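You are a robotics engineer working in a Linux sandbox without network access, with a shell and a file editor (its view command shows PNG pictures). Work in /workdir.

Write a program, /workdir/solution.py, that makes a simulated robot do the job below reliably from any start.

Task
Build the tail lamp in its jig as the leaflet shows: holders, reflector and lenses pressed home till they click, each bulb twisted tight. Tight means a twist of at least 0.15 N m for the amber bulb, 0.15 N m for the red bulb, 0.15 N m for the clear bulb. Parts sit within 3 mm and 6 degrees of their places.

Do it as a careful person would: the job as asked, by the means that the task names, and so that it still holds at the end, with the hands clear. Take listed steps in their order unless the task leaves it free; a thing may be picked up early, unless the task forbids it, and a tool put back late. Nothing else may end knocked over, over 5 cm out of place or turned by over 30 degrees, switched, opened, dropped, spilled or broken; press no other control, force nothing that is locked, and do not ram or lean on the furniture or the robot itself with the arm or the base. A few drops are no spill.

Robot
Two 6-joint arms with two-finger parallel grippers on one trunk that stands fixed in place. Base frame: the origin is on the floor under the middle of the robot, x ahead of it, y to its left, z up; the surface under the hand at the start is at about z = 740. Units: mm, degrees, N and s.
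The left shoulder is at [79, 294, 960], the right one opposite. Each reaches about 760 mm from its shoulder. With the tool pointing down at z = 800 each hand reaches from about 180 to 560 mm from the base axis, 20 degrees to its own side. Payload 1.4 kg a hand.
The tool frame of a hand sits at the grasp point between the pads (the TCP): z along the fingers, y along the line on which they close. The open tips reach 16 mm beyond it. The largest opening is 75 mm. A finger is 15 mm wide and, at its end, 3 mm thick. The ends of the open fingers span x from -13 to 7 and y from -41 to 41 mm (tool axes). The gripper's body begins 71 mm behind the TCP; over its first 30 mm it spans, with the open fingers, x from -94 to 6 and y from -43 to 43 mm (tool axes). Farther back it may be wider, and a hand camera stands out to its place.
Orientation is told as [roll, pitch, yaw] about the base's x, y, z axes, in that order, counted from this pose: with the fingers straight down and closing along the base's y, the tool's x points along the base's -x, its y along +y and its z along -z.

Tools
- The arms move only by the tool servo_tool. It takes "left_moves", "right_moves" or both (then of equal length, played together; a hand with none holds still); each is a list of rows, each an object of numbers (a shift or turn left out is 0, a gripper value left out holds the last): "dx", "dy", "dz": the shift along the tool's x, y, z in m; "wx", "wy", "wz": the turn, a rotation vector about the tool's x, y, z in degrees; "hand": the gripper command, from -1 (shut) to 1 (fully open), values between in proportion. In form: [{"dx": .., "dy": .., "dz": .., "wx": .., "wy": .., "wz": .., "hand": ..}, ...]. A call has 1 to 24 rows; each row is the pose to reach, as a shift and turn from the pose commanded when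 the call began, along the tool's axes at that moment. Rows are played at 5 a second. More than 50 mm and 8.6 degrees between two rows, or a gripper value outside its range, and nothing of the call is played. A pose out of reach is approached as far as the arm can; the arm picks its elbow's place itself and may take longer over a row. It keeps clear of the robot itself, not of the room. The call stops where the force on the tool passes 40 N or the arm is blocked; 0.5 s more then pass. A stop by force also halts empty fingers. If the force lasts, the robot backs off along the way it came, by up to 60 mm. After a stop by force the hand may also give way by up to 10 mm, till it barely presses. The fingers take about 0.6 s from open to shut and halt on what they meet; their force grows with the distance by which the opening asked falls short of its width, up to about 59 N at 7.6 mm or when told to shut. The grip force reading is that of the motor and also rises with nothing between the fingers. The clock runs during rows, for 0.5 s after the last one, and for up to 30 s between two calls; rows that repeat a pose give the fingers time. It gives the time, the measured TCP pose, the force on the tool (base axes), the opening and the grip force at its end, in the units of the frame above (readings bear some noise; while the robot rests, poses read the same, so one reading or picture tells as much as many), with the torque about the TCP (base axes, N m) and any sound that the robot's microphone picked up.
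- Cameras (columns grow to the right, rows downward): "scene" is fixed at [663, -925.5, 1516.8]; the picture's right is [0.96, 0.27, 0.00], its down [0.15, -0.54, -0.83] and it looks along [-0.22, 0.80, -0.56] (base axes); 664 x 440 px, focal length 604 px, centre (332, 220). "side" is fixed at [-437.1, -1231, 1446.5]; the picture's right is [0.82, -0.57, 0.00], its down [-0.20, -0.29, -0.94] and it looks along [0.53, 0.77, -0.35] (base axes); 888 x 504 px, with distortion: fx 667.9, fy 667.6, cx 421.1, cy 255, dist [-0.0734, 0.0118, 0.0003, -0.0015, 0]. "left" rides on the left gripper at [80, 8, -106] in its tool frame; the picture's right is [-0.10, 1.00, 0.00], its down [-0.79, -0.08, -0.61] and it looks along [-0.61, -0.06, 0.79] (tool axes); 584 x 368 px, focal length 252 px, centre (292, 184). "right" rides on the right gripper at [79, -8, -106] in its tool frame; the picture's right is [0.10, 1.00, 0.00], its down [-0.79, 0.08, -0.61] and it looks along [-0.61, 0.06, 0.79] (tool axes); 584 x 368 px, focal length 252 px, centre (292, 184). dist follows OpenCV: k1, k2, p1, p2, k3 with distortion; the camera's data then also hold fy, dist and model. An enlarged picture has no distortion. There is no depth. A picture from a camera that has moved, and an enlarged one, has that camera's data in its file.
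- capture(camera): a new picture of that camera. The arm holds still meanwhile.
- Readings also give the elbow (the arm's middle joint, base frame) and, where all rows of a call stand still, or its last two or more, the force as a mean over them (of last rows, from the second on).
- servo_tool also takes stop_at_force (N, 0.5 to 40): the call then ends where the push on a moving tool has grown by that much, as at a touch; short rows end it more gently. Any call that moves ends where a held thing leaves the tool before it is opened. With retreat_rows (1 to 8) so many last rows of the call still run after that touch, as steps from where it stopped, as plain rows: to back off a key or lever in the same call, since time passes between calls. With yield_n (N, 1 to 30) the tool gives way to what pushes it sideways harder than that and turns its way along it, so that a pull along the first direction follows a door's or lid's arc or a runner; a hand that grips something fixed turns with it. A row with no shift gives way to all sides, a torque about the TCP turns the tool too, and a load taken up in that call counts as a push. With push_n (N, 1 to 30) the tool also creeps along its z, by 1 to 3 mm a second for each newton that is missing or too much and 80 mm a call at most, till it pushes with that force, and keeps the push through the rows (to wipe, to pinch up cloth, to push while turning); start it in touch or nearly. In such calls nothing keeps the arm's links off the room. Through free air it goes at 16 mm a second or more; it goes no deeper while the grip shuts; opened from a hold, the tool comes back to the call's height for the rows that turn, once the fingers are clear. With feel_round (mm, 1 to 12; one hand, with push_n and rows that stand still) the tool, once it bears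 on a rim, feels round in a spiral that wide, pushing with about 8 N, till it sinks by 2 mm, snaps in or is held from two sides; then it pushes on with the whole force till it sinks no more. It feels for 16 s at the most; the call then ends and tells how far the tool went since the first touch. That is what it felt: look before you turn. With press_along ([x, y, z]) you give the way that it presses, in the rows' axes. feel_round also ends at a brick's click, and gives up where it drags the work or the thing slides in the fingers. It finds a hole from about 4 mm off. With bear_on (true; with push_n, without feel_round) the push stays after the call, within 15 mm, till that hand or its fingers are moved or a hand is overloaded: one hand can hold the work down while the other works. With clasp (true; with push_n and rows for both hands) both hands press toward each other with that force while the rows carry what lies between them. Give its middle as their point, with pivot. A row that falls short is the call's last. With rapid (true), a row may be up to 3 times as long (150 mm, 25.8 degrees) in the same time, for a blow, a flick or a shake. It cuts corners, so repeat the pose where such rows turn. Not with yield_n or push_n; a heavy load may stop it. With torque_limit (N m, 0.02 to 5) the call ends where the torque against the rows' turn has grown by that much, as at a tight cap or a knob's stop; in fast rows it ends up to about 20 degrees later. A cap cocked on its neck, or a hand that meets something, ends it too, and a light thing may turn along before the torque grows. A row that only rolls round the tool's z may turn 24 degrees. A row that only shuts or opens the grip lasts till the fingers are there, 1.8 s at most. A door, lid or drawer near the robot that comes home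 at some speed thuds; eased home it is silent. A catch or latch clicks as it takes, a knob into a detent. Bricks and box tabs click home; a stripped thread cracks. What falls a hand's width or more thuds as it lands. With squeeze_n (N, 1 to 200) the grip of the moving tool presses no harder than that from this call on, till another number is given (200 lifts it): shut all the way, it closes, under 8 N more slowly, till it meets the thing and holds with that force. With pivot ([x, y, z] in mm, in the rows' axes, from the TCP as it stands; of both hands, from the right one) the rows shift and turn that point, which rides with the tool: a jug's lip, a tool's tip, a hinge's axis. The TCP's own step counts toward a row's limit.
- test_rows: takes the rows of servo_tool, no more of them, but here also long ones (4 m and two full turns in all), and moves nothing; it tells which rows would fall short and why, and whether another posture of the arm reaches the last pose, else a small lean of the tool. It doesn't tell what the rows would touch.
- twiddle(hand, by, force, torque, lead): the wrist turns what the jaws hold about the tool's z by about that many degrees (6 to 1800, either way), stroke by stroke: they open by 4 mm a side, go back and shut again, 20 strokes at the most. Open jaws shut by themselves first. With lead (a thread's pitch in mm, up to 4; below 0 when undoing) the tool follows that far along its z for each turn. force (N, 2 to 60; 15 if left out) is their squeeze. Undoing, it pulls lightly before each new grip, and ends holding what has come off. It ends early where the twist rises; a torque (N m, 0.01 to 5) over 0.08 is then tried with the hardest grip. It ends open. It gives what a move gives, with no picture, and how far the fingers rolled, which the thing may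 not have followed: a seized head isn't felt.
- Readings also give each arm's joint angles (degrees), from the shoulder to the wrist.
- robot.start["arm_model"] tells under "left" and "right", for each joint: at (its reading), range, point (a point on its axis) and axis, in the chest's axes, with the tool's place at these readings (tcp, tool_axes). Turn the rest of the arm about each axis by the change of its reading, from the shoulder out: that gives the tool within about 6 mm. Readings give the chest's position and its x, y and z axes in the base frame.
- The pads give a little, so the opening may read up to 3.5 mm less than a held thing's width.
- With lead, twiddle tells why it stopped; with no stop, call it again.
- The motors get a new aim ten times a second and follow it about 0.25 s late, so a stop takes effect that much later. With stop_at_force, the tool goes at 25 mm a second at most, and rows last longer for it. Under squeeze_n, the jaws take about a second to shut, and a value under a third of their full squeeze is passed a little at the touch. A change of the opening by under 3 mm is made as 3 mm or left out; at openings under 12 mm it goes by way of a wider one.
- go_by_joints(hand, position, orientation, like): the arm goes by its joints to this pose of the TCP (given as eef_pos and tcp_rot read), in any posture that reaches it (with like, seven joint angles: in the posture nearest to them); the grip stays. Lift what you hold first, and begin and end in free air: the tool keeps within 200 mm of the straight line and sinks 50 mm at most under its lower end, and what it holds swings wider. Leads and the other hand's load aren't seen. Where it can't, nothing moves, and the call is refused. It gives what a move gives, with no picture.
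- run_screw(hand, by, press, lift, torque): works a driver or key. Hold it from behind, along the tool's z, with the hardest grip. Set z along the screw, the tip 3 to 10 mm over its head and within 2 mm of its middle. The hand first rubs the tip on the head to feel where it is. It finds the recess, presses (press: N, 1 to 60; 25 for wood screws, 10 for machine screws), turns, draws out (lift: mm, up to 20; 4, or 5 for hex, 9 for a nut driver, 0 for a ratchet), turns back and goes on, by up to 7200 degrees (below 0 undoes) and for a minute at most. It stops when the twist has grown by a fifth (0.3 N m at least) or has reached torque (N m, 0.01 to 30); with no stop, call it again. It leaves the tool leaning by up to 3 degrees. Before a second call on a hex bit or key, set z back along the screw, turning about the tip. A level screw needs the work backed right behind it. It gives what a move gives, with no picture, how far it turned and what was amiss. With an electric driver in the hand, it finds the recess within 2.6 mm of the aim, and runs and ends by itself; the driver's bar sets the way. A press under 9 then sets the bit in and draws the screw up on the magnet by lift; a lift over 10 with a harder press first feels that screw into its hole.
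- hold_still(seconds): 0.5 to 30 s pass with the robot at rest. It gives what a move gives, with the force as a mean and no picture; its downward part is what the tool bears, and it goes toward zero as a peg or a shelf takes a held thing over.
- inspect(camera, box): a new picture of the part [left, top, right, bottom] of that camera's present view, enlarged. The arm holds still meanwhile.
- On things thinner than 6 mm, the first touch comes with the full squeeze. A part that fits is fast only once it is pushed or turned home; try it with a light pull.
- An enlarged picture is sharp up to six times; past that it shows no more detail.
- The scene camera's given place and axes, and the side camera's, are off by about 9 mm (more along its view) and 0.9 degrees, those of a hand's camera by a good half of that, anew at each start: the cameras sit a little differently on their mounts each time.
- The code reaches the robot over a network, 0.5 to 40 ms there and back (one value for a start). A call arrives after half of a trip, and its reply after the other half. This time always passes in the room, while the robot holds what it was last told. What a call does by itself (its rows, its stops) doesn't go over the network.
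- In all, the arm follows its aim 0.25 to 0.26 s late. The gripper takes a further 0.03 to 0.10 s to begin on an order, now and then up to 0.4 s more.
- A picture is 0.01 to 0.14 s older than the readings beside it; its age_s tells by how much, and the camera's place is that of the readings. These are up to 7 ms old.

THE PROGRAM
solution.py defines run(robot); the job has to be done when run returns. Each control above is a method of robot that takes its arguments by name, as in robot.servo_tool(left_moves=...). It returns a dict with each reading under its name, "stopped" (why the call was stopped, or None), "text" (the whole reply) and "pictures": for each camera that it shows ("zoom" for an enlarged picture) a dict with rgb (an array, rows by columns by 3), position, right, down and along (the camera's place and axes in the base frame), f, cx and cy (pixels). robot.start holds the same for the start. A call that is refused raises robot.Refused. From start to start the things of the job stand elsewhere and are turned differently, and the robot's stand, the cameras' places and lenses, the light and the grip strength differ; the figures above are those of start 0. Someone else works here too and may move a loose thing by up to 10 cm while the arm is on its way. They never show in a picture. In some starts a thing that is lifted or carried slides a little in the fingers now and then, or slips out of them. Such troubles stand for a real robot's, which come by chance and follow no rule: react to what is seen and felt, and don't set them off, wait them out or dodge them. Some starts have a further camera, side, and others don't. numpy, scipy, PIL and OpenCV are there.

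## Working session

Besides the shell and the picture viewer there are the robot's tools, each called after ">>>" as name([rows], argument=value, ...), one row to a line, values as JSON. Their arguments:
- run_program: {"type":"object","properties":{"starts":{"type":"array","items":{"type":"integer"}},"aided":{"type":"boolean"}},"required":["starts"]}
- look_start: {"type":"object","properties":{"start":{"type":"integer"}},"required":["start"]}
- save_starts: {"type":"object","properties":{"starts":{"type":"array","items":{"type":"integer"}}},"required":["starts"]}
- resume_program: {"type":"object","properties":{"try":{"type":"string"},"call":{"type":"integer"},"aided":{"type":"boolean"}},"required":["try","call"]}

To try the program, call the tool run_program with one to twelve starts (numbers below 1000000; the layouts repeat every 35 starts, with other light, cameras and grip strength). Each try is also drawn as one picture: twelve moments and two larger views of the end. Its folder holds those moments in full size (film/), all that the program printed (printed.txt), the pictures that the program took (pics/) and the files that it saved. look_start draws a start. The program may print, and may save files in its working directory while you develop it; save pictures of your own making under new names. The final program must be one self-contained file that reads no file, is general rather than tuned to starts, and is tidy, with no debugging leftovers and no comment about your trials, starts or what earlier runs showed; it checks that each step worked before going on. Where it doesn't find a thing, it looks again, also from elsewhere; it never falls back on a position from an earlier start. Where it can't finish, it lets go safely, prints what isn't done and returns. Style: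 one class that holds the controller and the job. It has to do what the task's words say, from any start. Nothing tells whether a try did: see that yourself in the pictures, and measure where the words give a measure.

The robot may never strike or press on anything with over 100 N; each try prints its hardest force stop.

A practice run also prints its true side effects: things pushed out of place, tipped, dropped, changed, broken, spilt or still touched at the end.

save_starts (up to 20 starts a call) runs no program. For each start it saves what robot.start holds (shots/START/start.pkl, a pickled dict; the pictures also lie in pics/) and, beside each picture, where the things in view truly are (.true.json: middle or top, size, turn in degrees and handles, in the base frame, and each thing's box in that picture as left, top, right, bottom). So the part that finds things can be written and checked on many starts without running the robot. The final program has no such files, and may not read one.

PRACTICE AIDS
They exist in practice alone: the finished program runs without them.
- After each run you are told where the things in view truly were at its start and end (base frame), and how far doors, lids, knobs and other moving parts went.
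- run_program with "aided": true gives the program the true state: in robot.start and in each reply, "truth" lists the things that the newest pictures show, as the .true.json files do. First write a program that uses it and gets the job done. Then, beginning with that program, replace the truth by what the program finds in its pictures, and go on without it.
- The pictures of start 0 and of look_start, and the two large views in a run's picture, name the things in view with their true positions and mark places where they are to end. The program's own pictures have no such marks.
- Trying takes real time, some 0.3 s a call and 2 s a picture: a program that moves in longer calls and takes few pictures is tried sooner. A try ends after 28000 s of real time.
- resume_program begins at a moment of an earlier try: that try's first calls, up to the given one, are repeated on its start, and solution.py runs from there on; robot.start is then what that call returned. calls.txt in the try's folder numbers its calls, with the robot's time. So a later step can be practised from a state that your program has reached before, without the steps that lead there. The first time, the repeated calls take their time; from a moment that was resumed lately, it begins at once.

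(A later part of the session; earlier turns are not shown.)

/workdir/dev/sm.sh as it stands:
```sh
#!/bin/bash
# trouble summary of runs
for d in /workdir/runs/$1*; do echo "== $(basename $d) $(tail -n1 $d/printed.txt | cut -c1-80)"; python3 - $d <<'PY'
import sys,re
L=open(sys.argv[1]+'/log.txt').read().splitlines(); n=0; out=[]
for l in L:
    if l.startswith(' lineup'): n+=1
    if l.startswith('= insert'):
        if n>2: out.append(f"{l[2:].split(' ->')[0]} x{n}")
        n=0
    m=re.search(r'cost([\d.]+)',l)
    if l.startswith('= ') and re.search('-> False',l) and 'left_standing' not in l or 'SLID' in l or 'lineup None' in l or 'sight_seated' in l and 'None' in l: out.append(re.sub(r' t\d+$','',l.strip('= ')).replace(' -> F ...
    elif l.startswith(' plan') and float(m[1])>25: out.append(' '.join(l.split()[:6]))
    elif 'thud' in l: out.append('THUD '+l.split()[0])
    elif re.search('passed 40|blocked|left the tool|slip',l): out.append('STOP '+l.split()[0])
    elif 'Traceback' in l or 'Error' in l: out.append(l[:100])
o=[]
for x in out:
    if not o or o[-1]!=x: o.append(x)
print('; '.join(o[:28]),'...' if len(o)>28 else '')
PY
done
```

>>> run_program(starts=[19,21,24,26,27,28,29,30,31,32,33,34], aided=true)

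```text
start 19: the program ran to its end; ended at 943 s after 590 calls; force stops 0; side effects: none; picture: runs/040_start19/film.png
truly, at the start (base frame, mm): tail lamp housing middle [302.0, -5.0, 752.0], turned 94.0 degrees; green bulb holder middle [470.0, -315.0, 755.0], turned -97.0 degrees; blue bulb holder middle [535.0, -231.0, 755.0], turned -107.0 degrees; yellow bulb holder middle [335.0, -218.0, 765.0], turned 136.0 degrees; amber bulb middle [385.0, -320.0, 751.0], turned 70.0 degrees; red bulb middle [438.0, -2.0, 759.0], turned -95.0 degrees; clear bulb middle [226.0, -52.0, 751.0], turned 138.0 degrees; red reflector middle [248.0, -168.0, 747.0], turned 170.0 degrees; amber lens middle [339.0, 294.0, 768.0], turned 117.0 degrees; red lens middle [631.0, 349.0, 768.0], turned -67.0 degrees; clear lens middle [512.0, 387.0, 768.0], turned 2.0 degrees; bulb board middle [391.0, -218.0, 751.0], turned -89.0 degrees; orange lead middle [277.0, -505.0, 743.0]
truly, at the end (base frame, mm): tail lamp housing middle [450.0, 50.0, 760.0], turned -90.0 degrees; green bulb holder middle [450.0, 136.0, 769.0], turned -25.0 degrees; blue bulb holder middle [450.0, 74.0, 769.0], turned -136.0 degrees; yellow bulb holder middle [450.0, 12.0, 769.0], turned -7.0 degrees; amber bulb middle [450.0, 136.0, 792.0], turned 4.0 degrees; red bulb middle [450.0, 74.0, 792.0], turned 88.0 degrees; clear bulb middle [450.0, 12.0, 792.0], turned 100.0 degrees; red reflector middle [450.0, -44.0, 773.0], turned 90.0 degrees; amber lens middle [450.0, 136.0, 795.0], turned 90.0 degrees; red lens middle [450.0, 74.0, 795.0], turned 179.0 degrees; clear lens middle [450.0, 12.0, 795.0], turned -90.0 degrees; bulb board middle [391.0, -218.0, 751.0], turned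 -89.0 degrees; orange lead middle [277.0, -505.0, 743.0]; white lead middle [365.0, -505.0, 743.0]; green lead middle [453.0, -505.0, 743.0]; orange plug middle [256.0, -603.0, 747.0], turned -180.0 degrees
The tail lamp is built.

start 21: the program ran to its end; ended at 848 s after 527 calls; force stops 0; side effects: none; picture: runs/040_start21/film.png
truly, at the start (base frame, mm): tail lamp housing middle [373.0, 367.0, 752.0], turned 59.0 degrees; green bulb holder middle [629.0, -224.0, 755.0], turned 106.0 degrees; blue bulb holder middle [378.0, -190.0, 765.0], turned -99.0 degrees; yellow bulb holder middle [526.0, 147.0, 763.0], turned -72.0 degrees; amber bulb middle [455.0, -245.0, 761.0], turned -86.0 degrees; red bulb middle [618.0, -50.0, 751.0], turned -58.0 degrees; clear bulb middle [329.0, -212.0, 755.0], turned 173.0 degrees; red reflector middle [376.0, -24.0, 747.0], turned -27.0 degrees; amber lens middle [538.0, 307.0, 768.0], turned -52.0 degrees; red lens middle [576.0, 458.0, 768.0], turned 180.0 degrees; clear lens middle [615.0, 160.0, 768.0], turned -91.0 degrees; orange lead middle [327.0, -455.0, 743.0]; orange plug middle [306.0, -553.0, 747.0], turned -180.0 degrees; orange plug middle [348.0, -553.0, 747.0], turned 180.0 degrees; white lead middle [415.0, -455.0, 743.0]; white plug middle [394.0, -553.0, 747.0], turned -180.0 degrees
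truly, at the end (base frame, mm): tail lamp housing middle [500.0, 100.0, 760.0], turned -90.0 degrees; green bulb holder middle [500.0, 186.0, 769.0], turned 166.0 degrees; blue bulb holder middle [500.0, 124.0, 769.0], turned -103.0 degrees; yellow bulb holder middle [500.0, 62.0, 769.0], turned -18.0 degrees; amber bulb middle [500.0, 186.0, 792.0], turned 98.0 degrees; red bulb middle [500.0, 124.0, 792.0], turned -135.0 degrees; clear bulb middle [500.0, 62.0, 792.0], turned 127.0 degrees; red reflector middle [500.0, 6.0, 773.0], turned -90.0 degrees; amber lens middle [500.0, 186.0, 795.0], turned -180.0 degrees; red lens middle [500.0, 124.0, 795.0], turned 91.0 degrees; clear lens middle [500.0, 62.0, 795.0], turned -180.0 degrees; orange lead middle [327.0, -455.0, 743.0]; bulb board middle [436.0, -233.0, 751.0], turned -100.0 degrees; white lead middle [415.0, -455.0, 743.0]; orange plug middle [306.0, -553.0, 747.0], turned -180.0 degrees; orange plug middle [348.0, -553.0, 747.0], turned 180.0 degrees
The tail lamp is built.

start 24: the program ran to its end; ended at 987 s after 585 calls; force stops 0; side effects: none; picture: runs/040_start24/film.png
truly, at the start (base frame, mm): tail lamp housing middle [359.0, 177.0, 752.0], turned -86.0 degrees; green bulb holder middle [362.0, -53.0, 755.0], turned -74.0 degrees; blue bulb holder middle [455.0, 153.0, 755.0], turned 95.0 degrees; yellow bulb holder middle [466.0, -15.0, 755.0], turned -136.0 degrees; amber bulb middle [623.0, -214.0, 751.0], turned 88.0 degrees; red bulb middle [686.0, -102.0, 751.0], turned -3.0 degrees; clear bulb middle [464.0, -155.0, 761.0], turned -121.0 degrees; red reflector middle [358.0, -148.0, 747.0], turned 95.0 degrees; amber lens middle [615.0, 487.0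, 768.0], turned 15.0 degrees; red lens middle [500.0, 450.0, 768.0], turned -52.0 degrees; clear lens middle [390.0, 379.0, 768.0], turned 82.0 degrees; orange lead middle [377.0, -405.0, 743.0]; orange plug middle [356.0, -503.0, 747.0], turned -180.0 degrees; orange plug middle [398.0, -503.0, 747.0], turned -180.0 degrees; white lead middle [465.0, -405.0, 743.0]; white plug middle [444.0, -503.0, 747.0], turned -180.0 degrees
truly, at the end (base frame, mm): tail lamp housing middle [550.0, 151.0, 760.0], turned -90.0 degrees; green bulb holder middle [550.0, 237.0, 769.0], turned -88.0 degrees; blue bulb holder middle [549.0, 175.0, 769.0], turned -179.0 degrees; yellow bulb holder middle [550.0, 113.0, 769.0], turned -98.0 degrees; amber bulb middle [550.0, 236.0, 793.0], turned 38.0 degrees; red bulb middle [549.0, 175.0, 792.0], turned -141.0 degrees; clear bulb middle [549.0, 113.0, 792.0], turned 127.0 degrees; red reflector middle [550.0, 57.0, 773.0], turned 91.0 degrees; amber lens middle [549.0, 237.0, 795.0], turned -90.0 degrees; red lens middle [550.0, 175.0, 795.0], turned 90.0 degrees; clear lens middle [550.0, 113.0, 795.0], turned -180.0 degrees; orange lead middle [377.0, -405.0, 743.0]; orange plug middle [356.0, -503.0, 747.0], turned -180.0 degrees; white lead middle [465.0, -405.0, 743.0]; orange plug middle [398.0, -503.0, 747.0], turned -180.0 degrees; white plug middle [444.0, -503.0, 747.0], turned -180.0 degrees
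The tail lamp is built.

start 26: the program ran to its end; ended at 811 s after 504 calls; force stops 0; side effects: none; picture: runs/040_start26/film.png
truly, at the start (base frame, mm): tail lamp housing middle [298.0, 226.0, 752.0], turned -88.0 degrees; green bulb holder middle [261.0, -126.0, 755.0], turned 98.0 degrees; blue bulb holder middle [447.0, 64.0, 763.0], turned -119.0 degrees; yellow bulb holder middle [556.0, -145.0, 755.0], turned -141.0 degrees; amber bulb middle [573.0, 68.0, 751.0], turned 129.0 degrees; red bulb middle [255.0, -68.0, 751.0], turned -66.0 degrees; clear bulb middle [365.0, 172.0, 751.0], turned 104.0 degrees; red reflector middle [300.0, 9.0, 747.0], turned -87.0 degrees; amber lens middle [563.0, 184.0, 768.0], turned 93.0 degrees; red lens middle [486.0, 368.0, 768.0], turned -171.0 degrees; clear lens middle [393.0, 369.0, 768.0], turned -126.0 degrees; orange lead middle [277.0, -405.0, 743.0]; white lead middle [365.0, -405.0, 743.0]; orange plug middle [298.0, -503.0, 747.0], turned 180.0 degrees; white plug middle [344.0, -503.0, 747.0], turned -180.0 degrees; orange plug middle [256.0, -503.0, 747.0], turned -180.0 degrees
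truly, at the end (base frame, mm): tail lamp housing middle [450.0, 150.0, 760.0], turned -90.0 degrees; green bulb holder middle [450.0, 236.0, 769.0], turned -28.0 degrees; blue bulb holder middle [450.0, 174.0, 769.0], turned -179.0 degrees; yellow bulb holder middle [450.0, 112.0, 769.0], turned 169.0 degrees; amber bulb middle [450.0, 236.0, 792.0], turned 135.0 degrees; red bulb middle [450.0, 174.0, 792.0], turned 62.0 degrees; clear bulb middle [450.0, 112.0, 792.0], turned -109.0 degrees; red reflector middle [450.0, 56.0, 773.0], turned -90.0 degrees; amber lens middle [450.0, 236.0, 795.0], turned -90.0 degrees; red lens middle [450.0, 174.0, 795.0], turned 0.0 degrees; clear lens middle [450.0, 112.0, 795.0], turned 91.0 degrees; orange lead middle [277.0, -405.0, 743.0]; white lead middle [365.0, -405.0, 743.0]; orange plug middle [256.0, -503.0, 747.0], turned -180.0 degrees; orange plug middle [298.0, -503.0, 747.0], turned 180.0 degrees; white plug middle [344.0, -503.0, 747.0], turned -180.0 degrees
The tail lamp is built.

start 27: the program ran to its end; ended at 736 s after 477 calls; force stops 0; side effects: none; picture: runs/040_start27/film.png
truly, at the start (base frame, mm): tail lamp housing middle [287.0, 0.0, 752.0], turned -63.0 degrees; green bulb holder middle [244.0, -177.0, 755.0], turned -115.0 degrees; blue bulb holder middle [552.0, -165.0, 755.0], turned 169.0 degrees; yellow bulb holder middle [442.0, 30.0, 763.0], turned 103.0 degrees; amber bulb middle [434.0, -329.0, 751.0], turned -68.0 degrees; red bulb middle [457.0, -123.0, 751.0], turned 29.0 degrees; clear bulb middle [559.0, -98.0, 751.0], turned 15.0 degrees; red reflector middle [335.0, -371.0, 747.0], turned 36.0 degrees; amber lens middle [529.0, 272.0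, 768.0], turned -77.0 degrees; red lens middle [378.0, 389.0, 768.0], turned -148.0 degrees; clear lens middle [265.0, 315.0, 768.0], turned -37.0 degrees; bulb board middle [399.0, -225.0, 751.0], turned -90.0 degrees; white lead middle [365.0, -505.0, 743.0]; orange lead middle [277.0, -505.0, 743.0]; green lead middle [453.0, -505.0, 743.0]; purple lead middle [541.0, -505.0, 743.0]
truly, at the end (base frame, mm): tail lamp housing middle [450.0, 50.0, 760.0], turned -90.0 degrees; green bulb holder middle [450.0, 136.0, 769.0], turned 117.0 degrees; blue bulb holder middle [450.0, 74.0, 769.0], turned 156.0 degrees; yellow bulb holder middle [450.0, 12.0, 769.0], turned 82.0 degrees; amber bulb middle [450.0, 136.0, 793.0], turned 61.0 degrees; red bulb middle [450.0, 74.0, 792.0], turned 22.0 degrees; clear bulb middle [450.0, 13.0, 792.0], turned -156.0 degrees; red reflector middle [450.0, -44.0, 773.0], turned 91.0 degrees; amber lens middle [450.0, 136.0, 795.0], turned 180.0 degrees; red lens middle [450.0, 74.0, 795.0], turned 91.0 degrees; clear lens middle [450.0, 12.0, 795.0], turned -90.0 degrees; bulb board middle [399.0, -225.0, 751.0], turned -90.0 degrees; orange lead middle [277.0, -505.0, 743.0]; white lead middle [365.0, -505.0, 743.0]; green lead middle [453.0, -505.0, 743.0]; orange plug middle [298.0, -603.0, 747.0], turned 180.0 degrees
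The tail lamp is built.

start 28: the program ran to its end; ended at 1052 s after 635 calls; force stops 0; side effects: none; picture: runs/040_start28/film.png
truly, at the start (base frame, mm): tail lamp housing middle [645.0, -29.0, 752.0], turned 94.0 degrees; green bulb holder middle [489.0, -370.0, 755.0], turned -128.0 degrees; blue bulb holder middle [539.0, 52.0, 763.0], turned 113.0 degrees; yellow bulb holder middle [355.0, -48.0, 755.0], turned 1.0 degrees; amber bulb middle [380.0, -127.0, 751.0], turned -169.0 degrees; red bulb middle [394.0, -194.0, 751.0], turned 176.0 degrees; clear bulb middle [340.0, -159.0, 751.0], turned -53.0 degrees; red reflector middle [625.0, -403.0, 747.0], turned -101.0 degrees; amber lens middle [576.0, 280.0, 768.0], turned 140.0 degrees; red lens middle [692.0, 239.0, 768.0], turned -92.0 degrees; clear lens middle [432.0, 192.0, 768.0], turned -58.0 degrees; bulb board middle [544.0, -246.0, 751.0], turned -82.0 degrees
truly, at the end (base frame, mm): tail lamp housing middle [549.0, 0.0, 760.0], turned -90.0 degrees; green bulb holder middle [549.0, 86.0, 769.0], turned -79.0 degrees; blue bulb holder middle [549.0, 24.0, 769.0], turned -170.0 degrees; yellow bulb holder middle [549.0, -37.0, 769.0], turned -79.0 degrees; amber bulb middle [549.0, 87.0, 792.0], turned 67.0 degrees; red bulb middle [549.0, 24.0, 792.0], turned 68.0 degrees; clear bulb middle [549.0, -37.0, 792.0], turned 65.0 degrees; red reflector middle [549.0, -94.0, 773.0], turned -90.0 degrees; amber lens middle [549.0, 86.0, 795.0], turned -179.0 degrees; red lens middle [549.0, 24.0, 795.0], turned 180.0 degrees; clear lens middle [549.0, -38.0, 795.0], turned 180.0 degrees; orange lead middle [377.0, -555.0, 743.0]; bulb board middle [544.0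, -246.0, 751.0], turned -82.0 degrees; white lead middle [465.0, -555.0, 743.0]; orange plug middle [356.0, -653.0, 747.0], turned -180.0 degrees; orange plug middle [398.0, -653.0, 747.0], turned 180.0 degrees
The tail lamp is built.

start 29: the program ran to its end; ended at 942 s after 578 calls; force stops 0; side effects: none; picture: runs/040_start29/film.png
truly, at the start (base frame, mm): tail lamp housing middle [359.0, 186.0, 752.0], turned -110.0 degrees; green bulb holder middle [496.0, 180.0, 763.0], turned -150.0 degrees; blue bulb holder middle [461.0, -286.0, 755.0], turned -150.0 degrees; yellow bulb holder middle [313.0, -38.0, 755.0], turned 33.0 degrees; amber bulb middle [582.0, -14.0, 751.0], turned -115.0 degrees; red bulb middle [473.0, -148.0, 761.0], turned 65.0 degrees; clear bulb middle [341.0, -177.0, 755.0], turned -178.0 degrees; red reflector middle [628.0, -158.0, 747.0], turned 58.0 degrees; amber lens middle [619.0, 185.0, 768.0], turned 118.0 degrees; red lens middle [553.0, 384.0, 768.0], turned -169.0 degrees; clear lens middle [402.0, 512.0, 768.0], turned -6.0 degrees; orange lead middle [327.0, -405.0, 743.0]; orange plug middle [306.0, -503.0, 747.0], turned -180.0 degrees; orange plug middle [348.0, -503.0, 747.0], turned -180.0 degrees; white plug middle [394.0, -503.0, 747.0], turned -180.0 degrees; white lead middle [415.0, -405.0, 743.0]
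truly, at the end (base frame, mm): tail lamp housing middle [500.0, 151.0, 760.0], turned -90.0 degrees; green bulb holder middle [500.0, 237.0, 769.0], turned -93.0 degrees; blue bulb holder middle [500.0, 175.0, 769.0], turned -166.0 degrees; yellow bulb holder middle [500.0, 113.0, 769.0], turned 11.0 degrees; amber bulb middle [499.0, 236.0, 793.0], turned 128.0 degrees; red bulb middle [500.0, 175.0, 792.0], turned 122.0 degrees; clear bulb middle [500.0, 112.0, 793.0], turned 67.0 degrees; red reflector middle [500.0, 57.0, 773.0], turned -90.0 degrees; amber lens middle [500.0, 237.0, 795.0], turned 0.0 degrees; red lens middle [500.0, 175.0, 795.0], turned -180.0 degrees; clear lens middle [500.0, 113.0, 795.0], turned -90.0 degrees; orange lead middle [327.0, -405.0, 743.0]; white lead middle [415.0, -405.0, 743.0]; orange plug middle [306.0, -503.0, 747.0], turned -180.0 degrees; orange plug middle [348.0, -503.0, 747.0], turned -180.0 degrees; white plug middle [394.0, -503.0, 747.0], turned -180.0 degrees
The tail lamp is built.

start 30: the simulator could not run this start; take another

start 31: the program ran to its end; ended at 795 s after 506 calls; force stops 0; side effects: none; picture: runs/040_start31/film.png
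truly, at the start (base frame, mm): tail lamp housing middle [351.0, 189.0, 752.0], turned -94.0 degrees; green bulb holder middle [266.0, -199.0, 755.0], turned -56.0 degrees; blue bulb holder middle [350.0, -401.0, 755.0], turned 169.0 degrees; yellow bulb holder middle [550.0, -106.0, 755.0], turned 6.0 degrees; amber bulb middle [244.0, -294.0, 751.0], turned 126.0 degrees; red bulb middle [487.0, -128.0, 759.0], turned -75.0 degrees; clear bulb middle [368.0, -122.0, 751.0], turned -39.0 degrees; red reflector middle [280.0, -83.0, 747.0], turned -162.0 degrees; amber lens middle [478.0, 291.0, 768.0], turned 3.0 degrees; red lens middle [261.0, 322.0, 768.0], turned -94.0 degrees; clear lens middle [638.0, 274.0, 768.0], turned -111.0 degrees; orange lead middle [277.0, -555.0, 743.0]; white lead middle [365.0, -555.0, 743.0]; orange plug middle [256.0, -653.0, 747.0], turned -180.0 degrees; orange plug middle [298.0, -653.0, 747.0], turned 180.0 degrees; white plug middle [344.0, -653.0, 747.0], turned -180.0 degrees
truly, at the end (base frame, mm): tail lamp housing middle [450.0, -1.0, 760.0], turned -90.0 degrees; green bulb holder middle [450.0, 85.0, 769.0], turned 173.0 degrees; blue bulb holder middle [450.0, 23.0, 769.0], turned 136.0 degrees; yellow bulb holder middle [450.0, -39.0, 769.0], turned 18.0 degrees; amber bulb middle [450.0, 85.0, 792.0], turned 60.0 degrees; red bulb middle [450.0, 23.0, 792.0], turned 93.0 degrees; clear bulb middle [450.0, -39.0, 792.0], turned -99.0 degrees; red reflector middle [450.0, -95.0, 773.0], turned 89.0 degrees; amber lens middle [450.0, 85.0, 795.0], turned -90.0 degrees; red lens middle [450.0, 23.0, 795.0], turned -90.0 degrees; clear lens middle [450.0, -39.0, 795.0], turned -180.0 degrees; bulb board middle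 [399.0, -275.0, 751.0], turned -90.0 degrees; orange lead middle [277.0, -555.0, 743.0]; white lead middle [365.0, -555.0, 743.0]; green lead middle [453.0, -555.0, 743.0]; orange plug middle [256.0, -653.0, 747.0], turned -180.0 degrees
The tail lamp is built.

start 32: the program ran to its end; ended at 1126 s after 655 calls; force stops 0; side effects: none; picture: runs/040_start32/film.png
truly, at the start (base frame, mm): tail lamp housing middle [389.0, 76.0, 752.0], turned -86.0 degrees; green bulb holder middle [467.0, 94.0, 755.0], turned 15.0 degrees; blue bulb holder middle [459.0, 3.0, 755.0], turned -38.0 degrees; yellow bulb holder middle [549.0, -428.0, 755.0], turned 94.0 degrees; amber bulb middle [341.0, -196.0, 751.0], turned -96.0 degrees; red bulb middle [338.0, -48.0, 751.0], turned 67.0 degrees; clear bulb middle [379.0, -106.0, 751.0], turned 104.0 degrees; red reflector middle [658.0, -162.0, 747.0], turned 165.0 degrees; amber lens middle [640.0, 186.0, 768.0], turned -93.0 degrees; red lens middle [645.0, -31.0, 768.0], turned -158.0 degrees; clear lens middle [413.0, 335.0, 768.0], turned 130.0 degrees; orange lead middle [377.0, -555.0, 743.0]; white lead middle [466.0, -555.0, 743.0]; orange plug middle [356.0, -653.0, 747.0], turned -180.0 degrees; orange plug middle [398.0, -653.0, 747.0], turned -180.0 degrees; white plug middle [444.0, -653.0, 747.0], turned -180.0 degrees
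truly, at the end (base frame, mm): tail lamp housing middle [550.0, 1.0, 760.0], turned -90.0 degrees; green bulb holder middle [550.0, 87.0, 769.0], turned 64.0 degrees; blue bulb holder middle [550.0, 25.0, 769.0], turned -12.0 degrees; yellow bulb holder middle [550.0, -37.0, 769.0], turned 122.0 degrees; amber bulb middle [550.0, 87.0, 792.0], turned 79.0 degrees; red bulb middle [550.0, 25.0, 793.0], turned 92.0 degrees; clear bulb middle [550.0, -37.0, 792.0], turned 179.0 degrees; red reflector middle [550.0, -93.0, 773.0], turned -90.0 degrees; amber lens middle [550.0, 87.0, 795.0], turned -180.0 degrees; red lens middle [550.0, 25.0, 795.0], turned 180.0 degrees; clear lens middle [550.0, -37.0, 795.0], turned -90.0 degrees; bulb board middle [499.0, -275.0, 751.0], turned -90.0 degrees; orange lead middle [377.0, -555.0, 743.0]; white lead middle [466.0, -555.0, 743.0]; orange plug middle [356.0, -653.0, 747.0], turned -180.0 degrees; orange plug middle [398.0, -653.0, 747.0], turned -180.0 degrees
The tail lamp is built.

start 33: the simulator could not run this start; take another

start 34: the program ran to its end; ended at 788 s after 489 calls; force stops 0; side effects: none; picture: runs/040_start34/film.png
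truly, at the start (base frame, mm): tail lamp housing middle [271.0, 105.0, 752.0], turned 83.0 degrees; green bulb holder middle [567.0, -267.0, 765.0], turned 0.0 degrees; blue bulb holder middle [381.0, -41.0, 755.0], turned -154.0 degrees; yellow bulb holder middle [325.0, -161.0, 755.0], turned -112.0 degrees; amber bulb middle [445.0, -166.0, 751.0], turned -148.0 degrees; red bulb middle [587.0, -4.0, 751.0], turned 114.0 degrees; clear bulb middle [535.0, -133.0, 751.0], turned -67.0 degrees; red reflector middle [296.0, -86.0, 747.0], turned -161.0 degrees; amber lens middle [623.0, 348.0, 768.0], turned -127.0 degrees; red lens middle [531.0, 303.0, 768.0], turned -167.0 degrees; clear lens middle [403.0, 275.0, 768.0], turned -65.0 degrees; orange lead middle [277.0, -505.0, 743.0]; white lead middle [366.0, -505.0, 743.0]; orange plug middle [298.0, -603.0, 747.0], turned -180.0 degrees; orange plug middle [256.0, -603.0, 747.0], turned -180.0 degrees; white plug middle [344.0, -603.0, 747.0], turned -180.0 degrees
truly, at the end (base frame, mm): tail lamp housing middle [450.0, 51.0, 760.0], turned -90.0 degrees; green bulb holder middle [450.0, 137.0, 769.0], turned 35.0 degrees; blue bulb holder middle [450.0, 75.0, 769.0], turned -62.0 degrees; yellow bulb holder middle [450.0, 13.0, 769.0], turned 100.0 degrees; amber bulb middle [450.0, 137.0, 792.0], turned -65.0 degrees; red bulb middle [450.0, 75.0, 792.0], turned 80.0 degrees; clear bulb middle [450.0, 13.0, 792.0], turned 82.0 degrees; red reflector middle [450.0, -43.0, 773.0], turned -90.0 degrees; amber lens middle [450.0, 137.0, 795.0], turned -180.0 degrees; red lens middle [450.0, 75.0, 795.0], turned 0.0 degrees; clear lens middle [450.0, 13.0, 795.0], turned -90.0 degrees; orange lead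 middle [277.0, -505.0, 743.0]; white lead middle [366.0, -505.0, 743.0]; bulb board middle [480.0, -267.0, 751.0], turned -87.0 degrees; green lead middle [454.0, -505.0, 743.0]; orange plug middle [256.0, -603.0, 747.0], turned -180.0 degrees
The tail lamp is built.
```

```bash
cd /workdir; ls -la runs/040_start30 runs/040_start33 2>&1 | head -30; for s in 30 33; do tail -n 4 runs/040_start$s/log.txt 2>/dev/null | cut -c1-200; done; dev/sm.sh 040 2>&1 | cut -c1-900
```

```text
runs/040_start30:
total 28
drwxr-xr-x  5 agent agent 4096 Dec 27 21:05 .
drwxr-xr-x 92 agent agent 4096 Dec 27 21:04 ..
drwxr-xr-x  2 agent agent 4096 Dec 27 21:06 .link
-rw-r--r--  1 agent agent 3048 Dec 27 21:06 log.txt
drwxr-xr-x  2 agent agent 4096 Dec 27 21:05 ov
drwxr-xr-x  2 agent agent 4096 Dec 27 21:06 pics
-rw-r--r--  1 agent agent    0 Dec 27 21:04 printed.txt
-rw-r--r--  1 agent agent  104 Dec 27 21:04 solution.py

runs/040_start33:
total 32
drwxr-xr-x  5 agent agent 4096 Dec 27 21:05 .
drwxr-xr-x 92 agent agent 4096 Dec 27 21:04 ..
drwxr-xr-x  2 agent agent 4096 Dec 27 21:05 .link
-rw-r--r--  1 agent agent 5200 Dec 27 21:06 log.txt
drwxr-xr-x  2 agent agent 4096 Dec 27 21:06 ov
drwxr-xr-x  2 agent agent 4096 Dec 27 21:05 pics
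-rw-r--r--  1 agent agent    0 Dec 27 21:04 printed.txt
-rw-r--r--  1 agent agent  104 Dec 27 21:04 solution.py
  #48 t48 r7  at[322.3 108.2 900.7] F[-0.6 -2.3 -0.9] M0.03 w0.0 g37 
  #51 t53 r18  at[470.3  68.1 890.3] F[-0.7 -0.2  0.9] M0.0 w0.0 g37 
  #54 t58 r20  at[381.9 124.8 850.3] F[2.1 2.3 0. ] M-0.03 w0.0 g37 
  #57 t64 r15  at[435.9 100.  852.3] F[-0.3  0.2  0.8] M0.02 w0.0 g37 
 accept board True q0.66 at[ 389.4 -216.3  750.5] tilt1 err[ 1.4 -1.3 -0.5] ttilt0 #64
 accept housing True q0.72 at[291.1 171.4 749.8] tilt0 err[ 0.1  1.4 -2.2] ttilt0 #64
 accept amber lens True q0.96 at[574.7  92.4 765.8] tilt2 err[ 2.7  2.4 -2.2] ttilt0 #64
 accept red lens True q0.94 at[524.5 263.4 766.1] tilt1 err[ 0.5  4.4 -1.9] ttilt0 #64
== 040_start19 The tail lamp is built.
pick blue holder! #154; insert blue holder x3; insert amber bulb! #240; install amber bulb! #240; insert red bulb! #342; install red bulb! #342 
== 040_start21 The tail lamp is built.
plan amber bulb right lean84 cost38.5 
== 040_start24 The tail lamp is built.
plan red bulb right lean0 cost63.9; plan red bulb right lean0 cost56.8; plan clear bulb right lean0 cost31.1; plan clear bulb right lean0 cost25.7; insert clear bulb! #370; install clear bulb! #370; insert clear bulb! #404; install clear bulb! #404 
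== 040_start26 The tail lamp is built.
insert yellow holder x5 
== 040_start27 The tail lamp is built.
insert clear lens x3 
== 040_start28 The tail lamp is built.
plan housing right lean-48 cost25.1 final=False; lineup None; insert housing! #133; install housing! #133; lineup None; insert housing! #155; install housing! #155; plan yellow holder left lean-126 cost47.7; insert red lens x3 
== 040_start29 The tail lamp is built.
plan red bulb right lean0 cost26.6; SLID clear bulb [  0.7   0.7   4.6   1.1 -20.2  -2.3] #341; insert clear bulb! #342; install clear bulb! #342; SLID clear bulb [-4.2  0.5  2.7 -0.2  5.   0.1] #376; insert clear bulb x3; SLID reflector [  2.7  -1.2  -6.7  -0.3 -22.2  -0.4] #446; insert reflector x4; insert reflector! #447; install reflector! #447 
== 040_start30 
 
== 040_start31 The tail lamp is built.
insert red bulb! #275; install red bulb! #275 
== 040_start32 The tail lamp is built.
lineup None; insert housing! #82; install housing! #82; lineup None; insert housing! #105; install housing! #105; lineup None; insert housing! #130; install housing! #130; lineup None; insert housing! #155; install housing! #155; insert housing x3 
== 040_start33 
 
== 040_start34 The tail lamp is built.
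plan red bulb right lean48 cost30.3; SLID clear lens [-3.3  1.4  2.3  0.6 -0.1  0.3] #470 
```

```bash
cd /workdir; free -m; cat /sys/fs/cgroup/memory.max /sys/fs/cgroup/memory.peak /sys/fs/cgroup/memory.events 2>/dev/null; a=$(grep -n "= pick housing" runs/040_start32/log.txt | head -1 | cut -d: -f1); sed -n "$((a-10)),$((a+120))p" runs/040_start32/log.txt | grep "plan housing\|refit jig\|lineup\|refit housing\|= insert\|lower" | cut -c1-170 | head -50; ls runs/040_start32/pics | grep png | sed -n '22,50p' | tr '\n' ' '
```

```text
               total        used        free      shared  buff/cache   available
Mem:            3984         352        3548          13         320        3632
Swap:              0           0           0
 plan housing left lean-36 cost5.2 final=True skew0 to[548.6  35.6 767.1]
 refit housing q0.64 found0.88 col0.73 n562 d[-0.4 -0.2  0.7] rot[-0.2 -1.3 -0.1] #72 true[389.0, 76.0, 752.0] tilt0 mine[387.7  76.2 752.1]
 lower left-0.2 None
 refit housing q0.76 found0.84 col0.91 n470 d[-0.7  1.7 -0.4] rot[ 0.2 -0.  -0.1] #80 true[549.0, 4.0, 800.0] tilt2 mine[547.2   3.4 798.8]
 refit jig None #80 
 refit jig None #81 
 lineup None
= insert housing -> False #82 t146
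 plan housing left lean-36 cost10.5 final=False skew0 to[373.3  94.3 759.1]
 refit housing q0.76 found0.83 col0.91 n472 d[-1.   1.5 -0.1] rot[ 0.1 -0.3 -0. ] #86 true[381.0, 62.0, 807.0] tilt1 mine[379.6  61.6 808.1]
 lower left5.0 housing
 plan housing left lean-36 cost5.3 final=True skew0 to[548.6  35.6 767.1]
 plan housing left lean-36 cost5.2 final=True skew0 to[548.6  35.6 767.1]
 refit housing q0.72 found0.85 col0.86 n557 d[0.9 0.8 0.7] rot[-0.4 -1.2  0.1] #96 true[390.0, 56.0, 752.0] tilt0 mine[388.4  56.2 752.1]
 lower left-1.3 None
 refit housing q0.70 found0.78 col0.91 n453 d[-0.5  1.8  0. ] rot[-0.1  0.1  0.1] #103 true[548.0, 1.0, 801.0] tilt2 mine[547.6   2.6 799.7]
 refit jig None #103 
 refit jig None #104 
 lineup None
= insert housing -> False #105 t190
 plan housing left lean-36 cost10.5 final=False skew0 to[373.3  94.3 759.1]
 refit housing q0.75 found0.83 col0.91 n452 d[-1.1  1.7  0.1] rot[0.  0.  0.1] #109 true[382.0, 62.0, 810.0] tilt1 mine[379.7  61.9 810.6]
 lower left3.2 housing
 plan housing left lean-36 cost5.4 final=True skew0 to[548.6  35.6 767.1]
 plan housing left lean-36 cost5.2 final=True skew0 to[548.6  35.6 767.1]
 refit housing q0.78 found0.87 col0.89 n550 d[0.8 1.  0.9] rot[-0.4 -1.3  0.2] #120 true[389.0, 55.0, 752.0] tilt0 mine[387.5  55.4 752.2]
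 lower left-1.4 None
 refit housing q0.71 found0.79 col0.91 n452 d[-0.6  1.4 -0.6] rot[ 0.   0.2 -0. ] #128 true[547.0, 2.0, 798.0] tilt3 mine[546.8   4.3 797.3]
 refit jig None #128 
 refit jig None #129 
 lineup None
= insert housing -> False #130 t235
 plan housing left lean-36 cost10.5 final=False skew0 to[373.3  94.3 759.1]
 refit housing q0.76 found0.83 col0.91 n471 d[-1.   1.3 -0.4] rot[ 0.1  0.  -0. ] #134 true[381.0, 63.0, 811.0] tilt1 mine[378.6  62.4 811. ]
 lower left3.3 housing
 plan housing left lean-36 cost5.4 final=True skew0 to[548.6  35.6 767.1]
 plan housing left lean-36 cost5.2 final=True skew0 to[548.6  35.6 767.1]
 refit housing q0.74 found0.85 col0.87 n552 d[1.  1.  0.6] rot[-0.4 -1.3  0.1] #145 true[388.0, 55.0, 752.0] tilt0 mine[387.   55.1 752. ]
 lower left0.0 None
 refit housing q0.74 found0.82 col0.91 n467 d[-0.6  1.9 -0.1] rot[0.1 0.  0.1] #153 true[547.0, 1.0, 799.0] tilt2 mine[546.5   2.7 797.7]
 refit jig None #153 
 refit jig None #154 
 lineup None
= insert housing -> False #155 t281
 plan housing left lean-36 cost10.5 final=False skew0 to[373.3  94.3 759.1]
 refit housing q0.75 found0.82 col0.91 n469 d[-1.1  1.9 -0.1] rot[ 0.2 -0.   0. ] #159 true[382.0, 62.0, 808.0] tilt1 mine[380.5  61.  807.9]
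 lower left4.2 housing
069_right.png 073_right.png 077_right.png 084_zoom.png 087_zoom.png 097_left.png 098_left.png 104_left.png 112_zoom.png 116_zoom.png 124_left.png 125_left.png 131_left.png 140_zoom.png 144_zoom.png 153_left.png 154_left.png 160_left.png 169_zoom.png 172_zoom.png 181_left.png 182_left.png 188_left.png 195_zoom.png 199_zoom.png 207_left.png 211_left.png 219_left.png 229_zoom.png 
```

View /tmp/m.png

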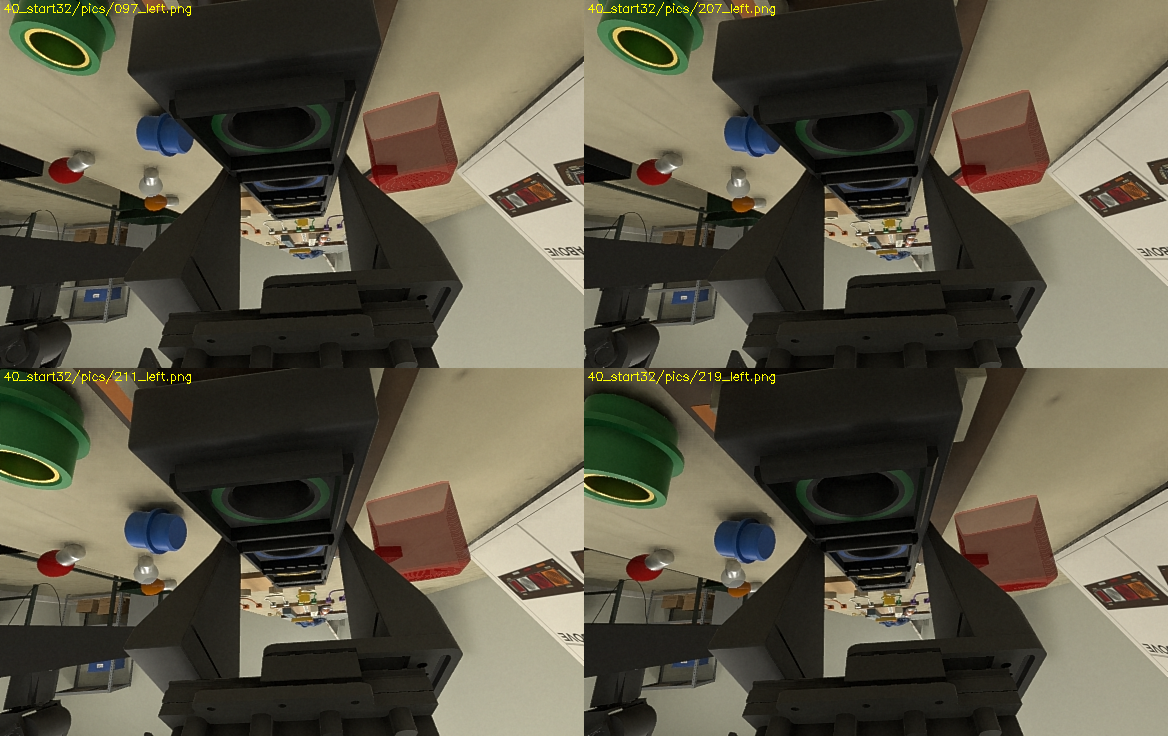

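```bash
cd /workdir; ls; wc -l src/*.py; cat src/70_seating.py
```

```text
dev
pics
runs
shots
solution.py
src
src_bak1
src_bak2
src_bak3
src_bak4
src_bak5
start0
   513 src/10_geometry.py
   140 src/15_things.py
   193 src/20_arms.py
   241 src/30_sight.py
   108 src/40_room.py
   117 src/45_plan.py
   148 src/50_survey.py
   189 src/60_handling.py
   189 src/70_seating.py
   101 src/80_job.py
  1939 total

    # ------------------------------------------------------------ seating the parts

    def lamp_shift(self, view):
        """By what motion the jig and the lamp in it lie off their known place in a view, if they show."""
        lamp = self.jig
        if self.housing.home:
            shape = join(lamp.shape, moved(self.housing.shape, inv(lamp.T) @ self.housing.T))
            lamp = Record(**{**vars(lamp), "shape": shape, "members": [self.housing]})
        tools = self.links(view.hand, view.joints + np.eye(7, 6) * JOINT_PLAY)[0]
        J = between(lamp.T, tools[6] @ inv(tools[:6]) @ lamp.T)
        fit = self.refit(view, lamp, lamp.T, J.T @ J + np.diag(np.square([1.3, 1.3, 1.3, .4, .4, .3])), 5)
        return fit.T @ inv(lamp.T) if fit and fit.found > .5 else None

    def line_up(self, thing, hand):
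        """The tool's pose that seats the held thing, as one picture shows both."""
        places = np.array([self.seat(thing), self.tool(hand) @ thing.grip])
        view = self.picture(hand, np.vstack(apply(places, thing.corners)), 2.2)
        self.check_grip(view)
        off = self.lamp_shift(view)
        if off is None:
            off = self.lamp_shift(self.picture(hand))
        return None if off is None else self.upright(hand, off @ places[0])

    def approach(self, thing, move):
        """Brings the held thing to just over its seat and gives the tool's pose that seats it."""
        hand, fit = move.hand, FITS[thing.kind]
        for _ in range(4):
            goal = self.line_up(thing, hand) if self.still_holds(hand) else None
            if goal is None or angle_between(goal[:3, 2], move.release[:3, 2]) > 14:
                break
            miss = between(shift(z=fit.entry + 6) @ goal, self.tool(hand))
            if norm(miss[:3]) < 6 and norm(miss[3:]) < 5:
                return goal
            climb = goal[2, 3] + fit.hover - self.aim(hand)[2, 3]
            if climb > 8:
                self.rise(hand, climb)
            if not (self.steer(hand, shift(z=fit.hover) @ goal, 3) and self.steer(hand, shift(z=fit.entry + 6) @ goal, 3)):
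                self.rise(hand, 12)
        return None

    def clicked(self):
        return any("snap" in line or "click" in line for line in self.heard)

    def press(self, hand, most):
        """Presses the held thing straight down, harder and harder, till it clicks."""
        start = self.aim(hand)
        for load in range(10, most + 12, 4):
            if self.clicked() or self.force(hand)[2] > most or self.bear(hand, start, load):
                break

    def insert(self, thing, move):
        """Brings the held thing into its seat, presses it if it has to click, and lets go of it there.

        Where it stays on the rim, it is lined up anew and then tried a little to each side.  A bulb
        swings between the pads at such a touch, so it gets only one try from each grasp."""
        hand, fit = move.hand, FITS[thing.kind]
        if not self.travel(hand, shift(z=fit.hover) @ move.release, rest=2):
            return False
        self.heard.clear()
        offsets = np.vstack([np.zeros((2, 3)), ring(fit.play, 0, n=4)[[1, 3, 0, 2]], np.zeros((1, 3)), ring(1.6 * fit.play, 0, n=4)])
        for attempt, (x, y, _) in enumerate(offsets[thing.tries - 1:thing.tries] if thing.kind == "bulb" else offsets):
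            goal = self.approach(thing, move)
            if goal is None:
                break
            self.steer(hand, shift(x, y, fit.entry + 2.5) @ goal, 2.5)
            left = self.lower(hand, shift(x, y, fit.catch - 5) @ goal) + fit.catch - 5
            inside = left < (fit.entry + fit.catch) / 2
            if fit.press and (inside or left < 10):
                self.press(hand, fit.press)
            if self.still_holds(hand) and (self.clicked() or inside and (fit.entry > 10 or attempt > 5)):
                self.ease(hand)
                self.let_go(hand, fit.gap)
                thing.T = shift(z=fit.catch) @ self.seat(thing)
                return True
            self.steer(hand, shift(z=fit.entry + 6) @ goal, 4)
        self.rise(hand, fit.hover)
        return False

    def sight_seated(self, view, thing, expected):
        """The fit of a thing that is expected in its seat, with the lamp's shift in that view, if both show."""
        off = self.lamp_shift(view)
        if off is None:
            return None
        for spread in ((1.2, 1.8, 1.5, 1), (3.5, 3, 7, 3)):
            fit = self.refit(view, thing, off @ expected, self.spread(thing, expected, *spread))
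            if fit and fit.found > .55 and fit.colour > .3:
                fit.T, fit.off = self.untwisted(thing, fit.T, expected), off
                return fit
        return None

    def sightings_of(self, thing, expected):
        """The fits of a thing that is expected in its seat, from one side after the other."""
        hand = "left" if self.jig.T[1, 3] > 0 else "right"
        hand = min(SIDE, key=lambda h: (norm(self.aim(h)[:3, 3] - self.parking(h)[:3, 3]) < 60, h != hand))
        for yaw in (None, -60 * SIDE[hand], 40 * SIDE[hand]):
            view = self.look(hand, self.jig.T[:3, 3], 240, apply(self.jig.T, self.jig.corners), yaw, opening=FULL_OPEN)
            fit = self.sight_seated(view, thing, expected)
            if fit:
                yield fit

    def check_housing(self):
        """Looks at the housing and notes whether it sits in the jig."""
        housing, housing.home = self.housing, False
        for fit in self.sightings_of(housing, self.jig.T):
            if np.less(self.apart(housing, fit.T, fit.off @ self.jig.T), (3, 2.5)).all():
                housing.T = self.jig.T @ step(between(fit.off @ self.jig.T, fit.T) * (.6, .6, 0, 0, 0, .6))
                housing.home = True
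                break
        return housing.home

    def left_standing(self, thing):
        """Whether a part that was let go in its seat is still seen there, straight or not."""
        if thing is self.housing or thing.T is None or self.holder_of(thing) or self.apart(thing, thing.T, self.seat(thing))[0] > 12:
            return False
        fit = next(self.sightings_of(thing, thing.T), None)
        if fit and self.apart(thing, fit.T, fit.off @ self.seat(thing))[1] > 7:
            thing.T = inv(fit.off) @ fit.T
        return bool(fit)

    def overhead(self, thing, longest=0):
        """The easiest grasp from above of a seated thing, and how far it can turn clockwise from there."""
        relief, moves = self.relief(thing), []
        for hand in SIDE:
            for grasp in (grasp for grasp in thing.grasps if abs(grasp.lean) <= 36 and grasp.seating < HOPELESS):
                poses = grasp.poses[::-1]
                cost = worst = self.tool_costs(hand, thing.T @ poses, grasp.width, relief) + abs(grasp.lean) / 12
                for k in range(longest // 15 + 1):
                    worst = np.maximum(worst, np.roll(cost, -k))
                    if k >= 2 or not longest:
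                        moves.append(Record(hand=hand, grasp=grasp, grip=inv(poses[worst.argmin()]), skew=0,
                                            stroke=15 * k, cost=worst.min() + longest / (15 * k or 1)))
        return min(moves, key=lambda move: move.cost)

    def take_seated(self, thing, move):
        """Grips a thing that stands in its seat.  Where it doesn't show time and again, the lamp tells its place."""
        standing, opening = thing.T, min(move.grasp.width + 30, FULL_OPEN)
        if not self.travel(move.hand, shift(z=40) @ standing @ inv(move.grip), opening, 2):
            return False
        view = self.picture(move.hand, self.surroundings(thing, 30))
        fit = self.sight_seated(view, thing, standing)
        off = self.lamp_shift(view) if not fit and thing.tries > 3 else None
        if not fit and off is None:
            self.failed += [self.aim(move.hand)] * 2
            return False
        seen = fit.T if fit else off @ standing
        thing.T = shift(*apply(seen, move.grasp.point) - apply(standing, move.grasp.point)) @ standing
        return self.take(thing, move)

    def reseat(self, thing):
        """Takes a thing that stands in its seat with a straighter grasp, and seats it anew."""
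        move = self.overhead(thing)
        move.release = self.seat(thing) @ inv(move.grip)
        return self.take_seated(thing, move) and self.insert(thing, move)

    def twist(self, hand, angles, **options):
        """Turns the held bulb clockwise.  The hand bears on it meanwhile, which keeps the holder from turning along."""
        axis = shift(*apply(self.aim(hand) @ self.held[hand].grip, (0, 0, GLOBE_Z)))
        return self.play(hand, axis @ turn(2, -np.array(angles)) @ inv(axis) @ self.aim(hand), None, 1, load=BEARING, **options)

    def tighten(self, bulb):
        """Twists a bulb that stands in its holder, stroke by stroke, till it is felt to bear the torque.

        A stop that comes before the thread can have run out has to be felt twice."""
        standing, turned = bulb.T, 0
        for _ in range(7):
            move = self.overhead(bulb, 165)
            if not self.take_seated(bulb, move):
                bulb.T = standing
                return False
            hand, start, torque = move.hand, self.tool(move.hand), 0
            self.bear(hand, start, BEARING / 2)
            self.bear(hand, start, BEARING)
            if self.twist(hand, np.arange(5, move.stroke - 9, 5), torque_limit=TIGHT + .03):
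                self.bear(hand, self.tool(hand), BEARING)
                for _ in range(10):
                    self.twist(hand, [.9])
                    torque = self.reading[hand + "_moment"][2] - WRIST_FRICTION
                    if torque > TIGHT + .02:
                        break
            turned += norm(between(start, self.tool(hand))[3:])
            self.ease(hand)
            self.let_go(hand)
            bulb.T = standing
            if torque >= TIGHT:
                if turned > 60:
                    return True
                turned = 60
        return False
```

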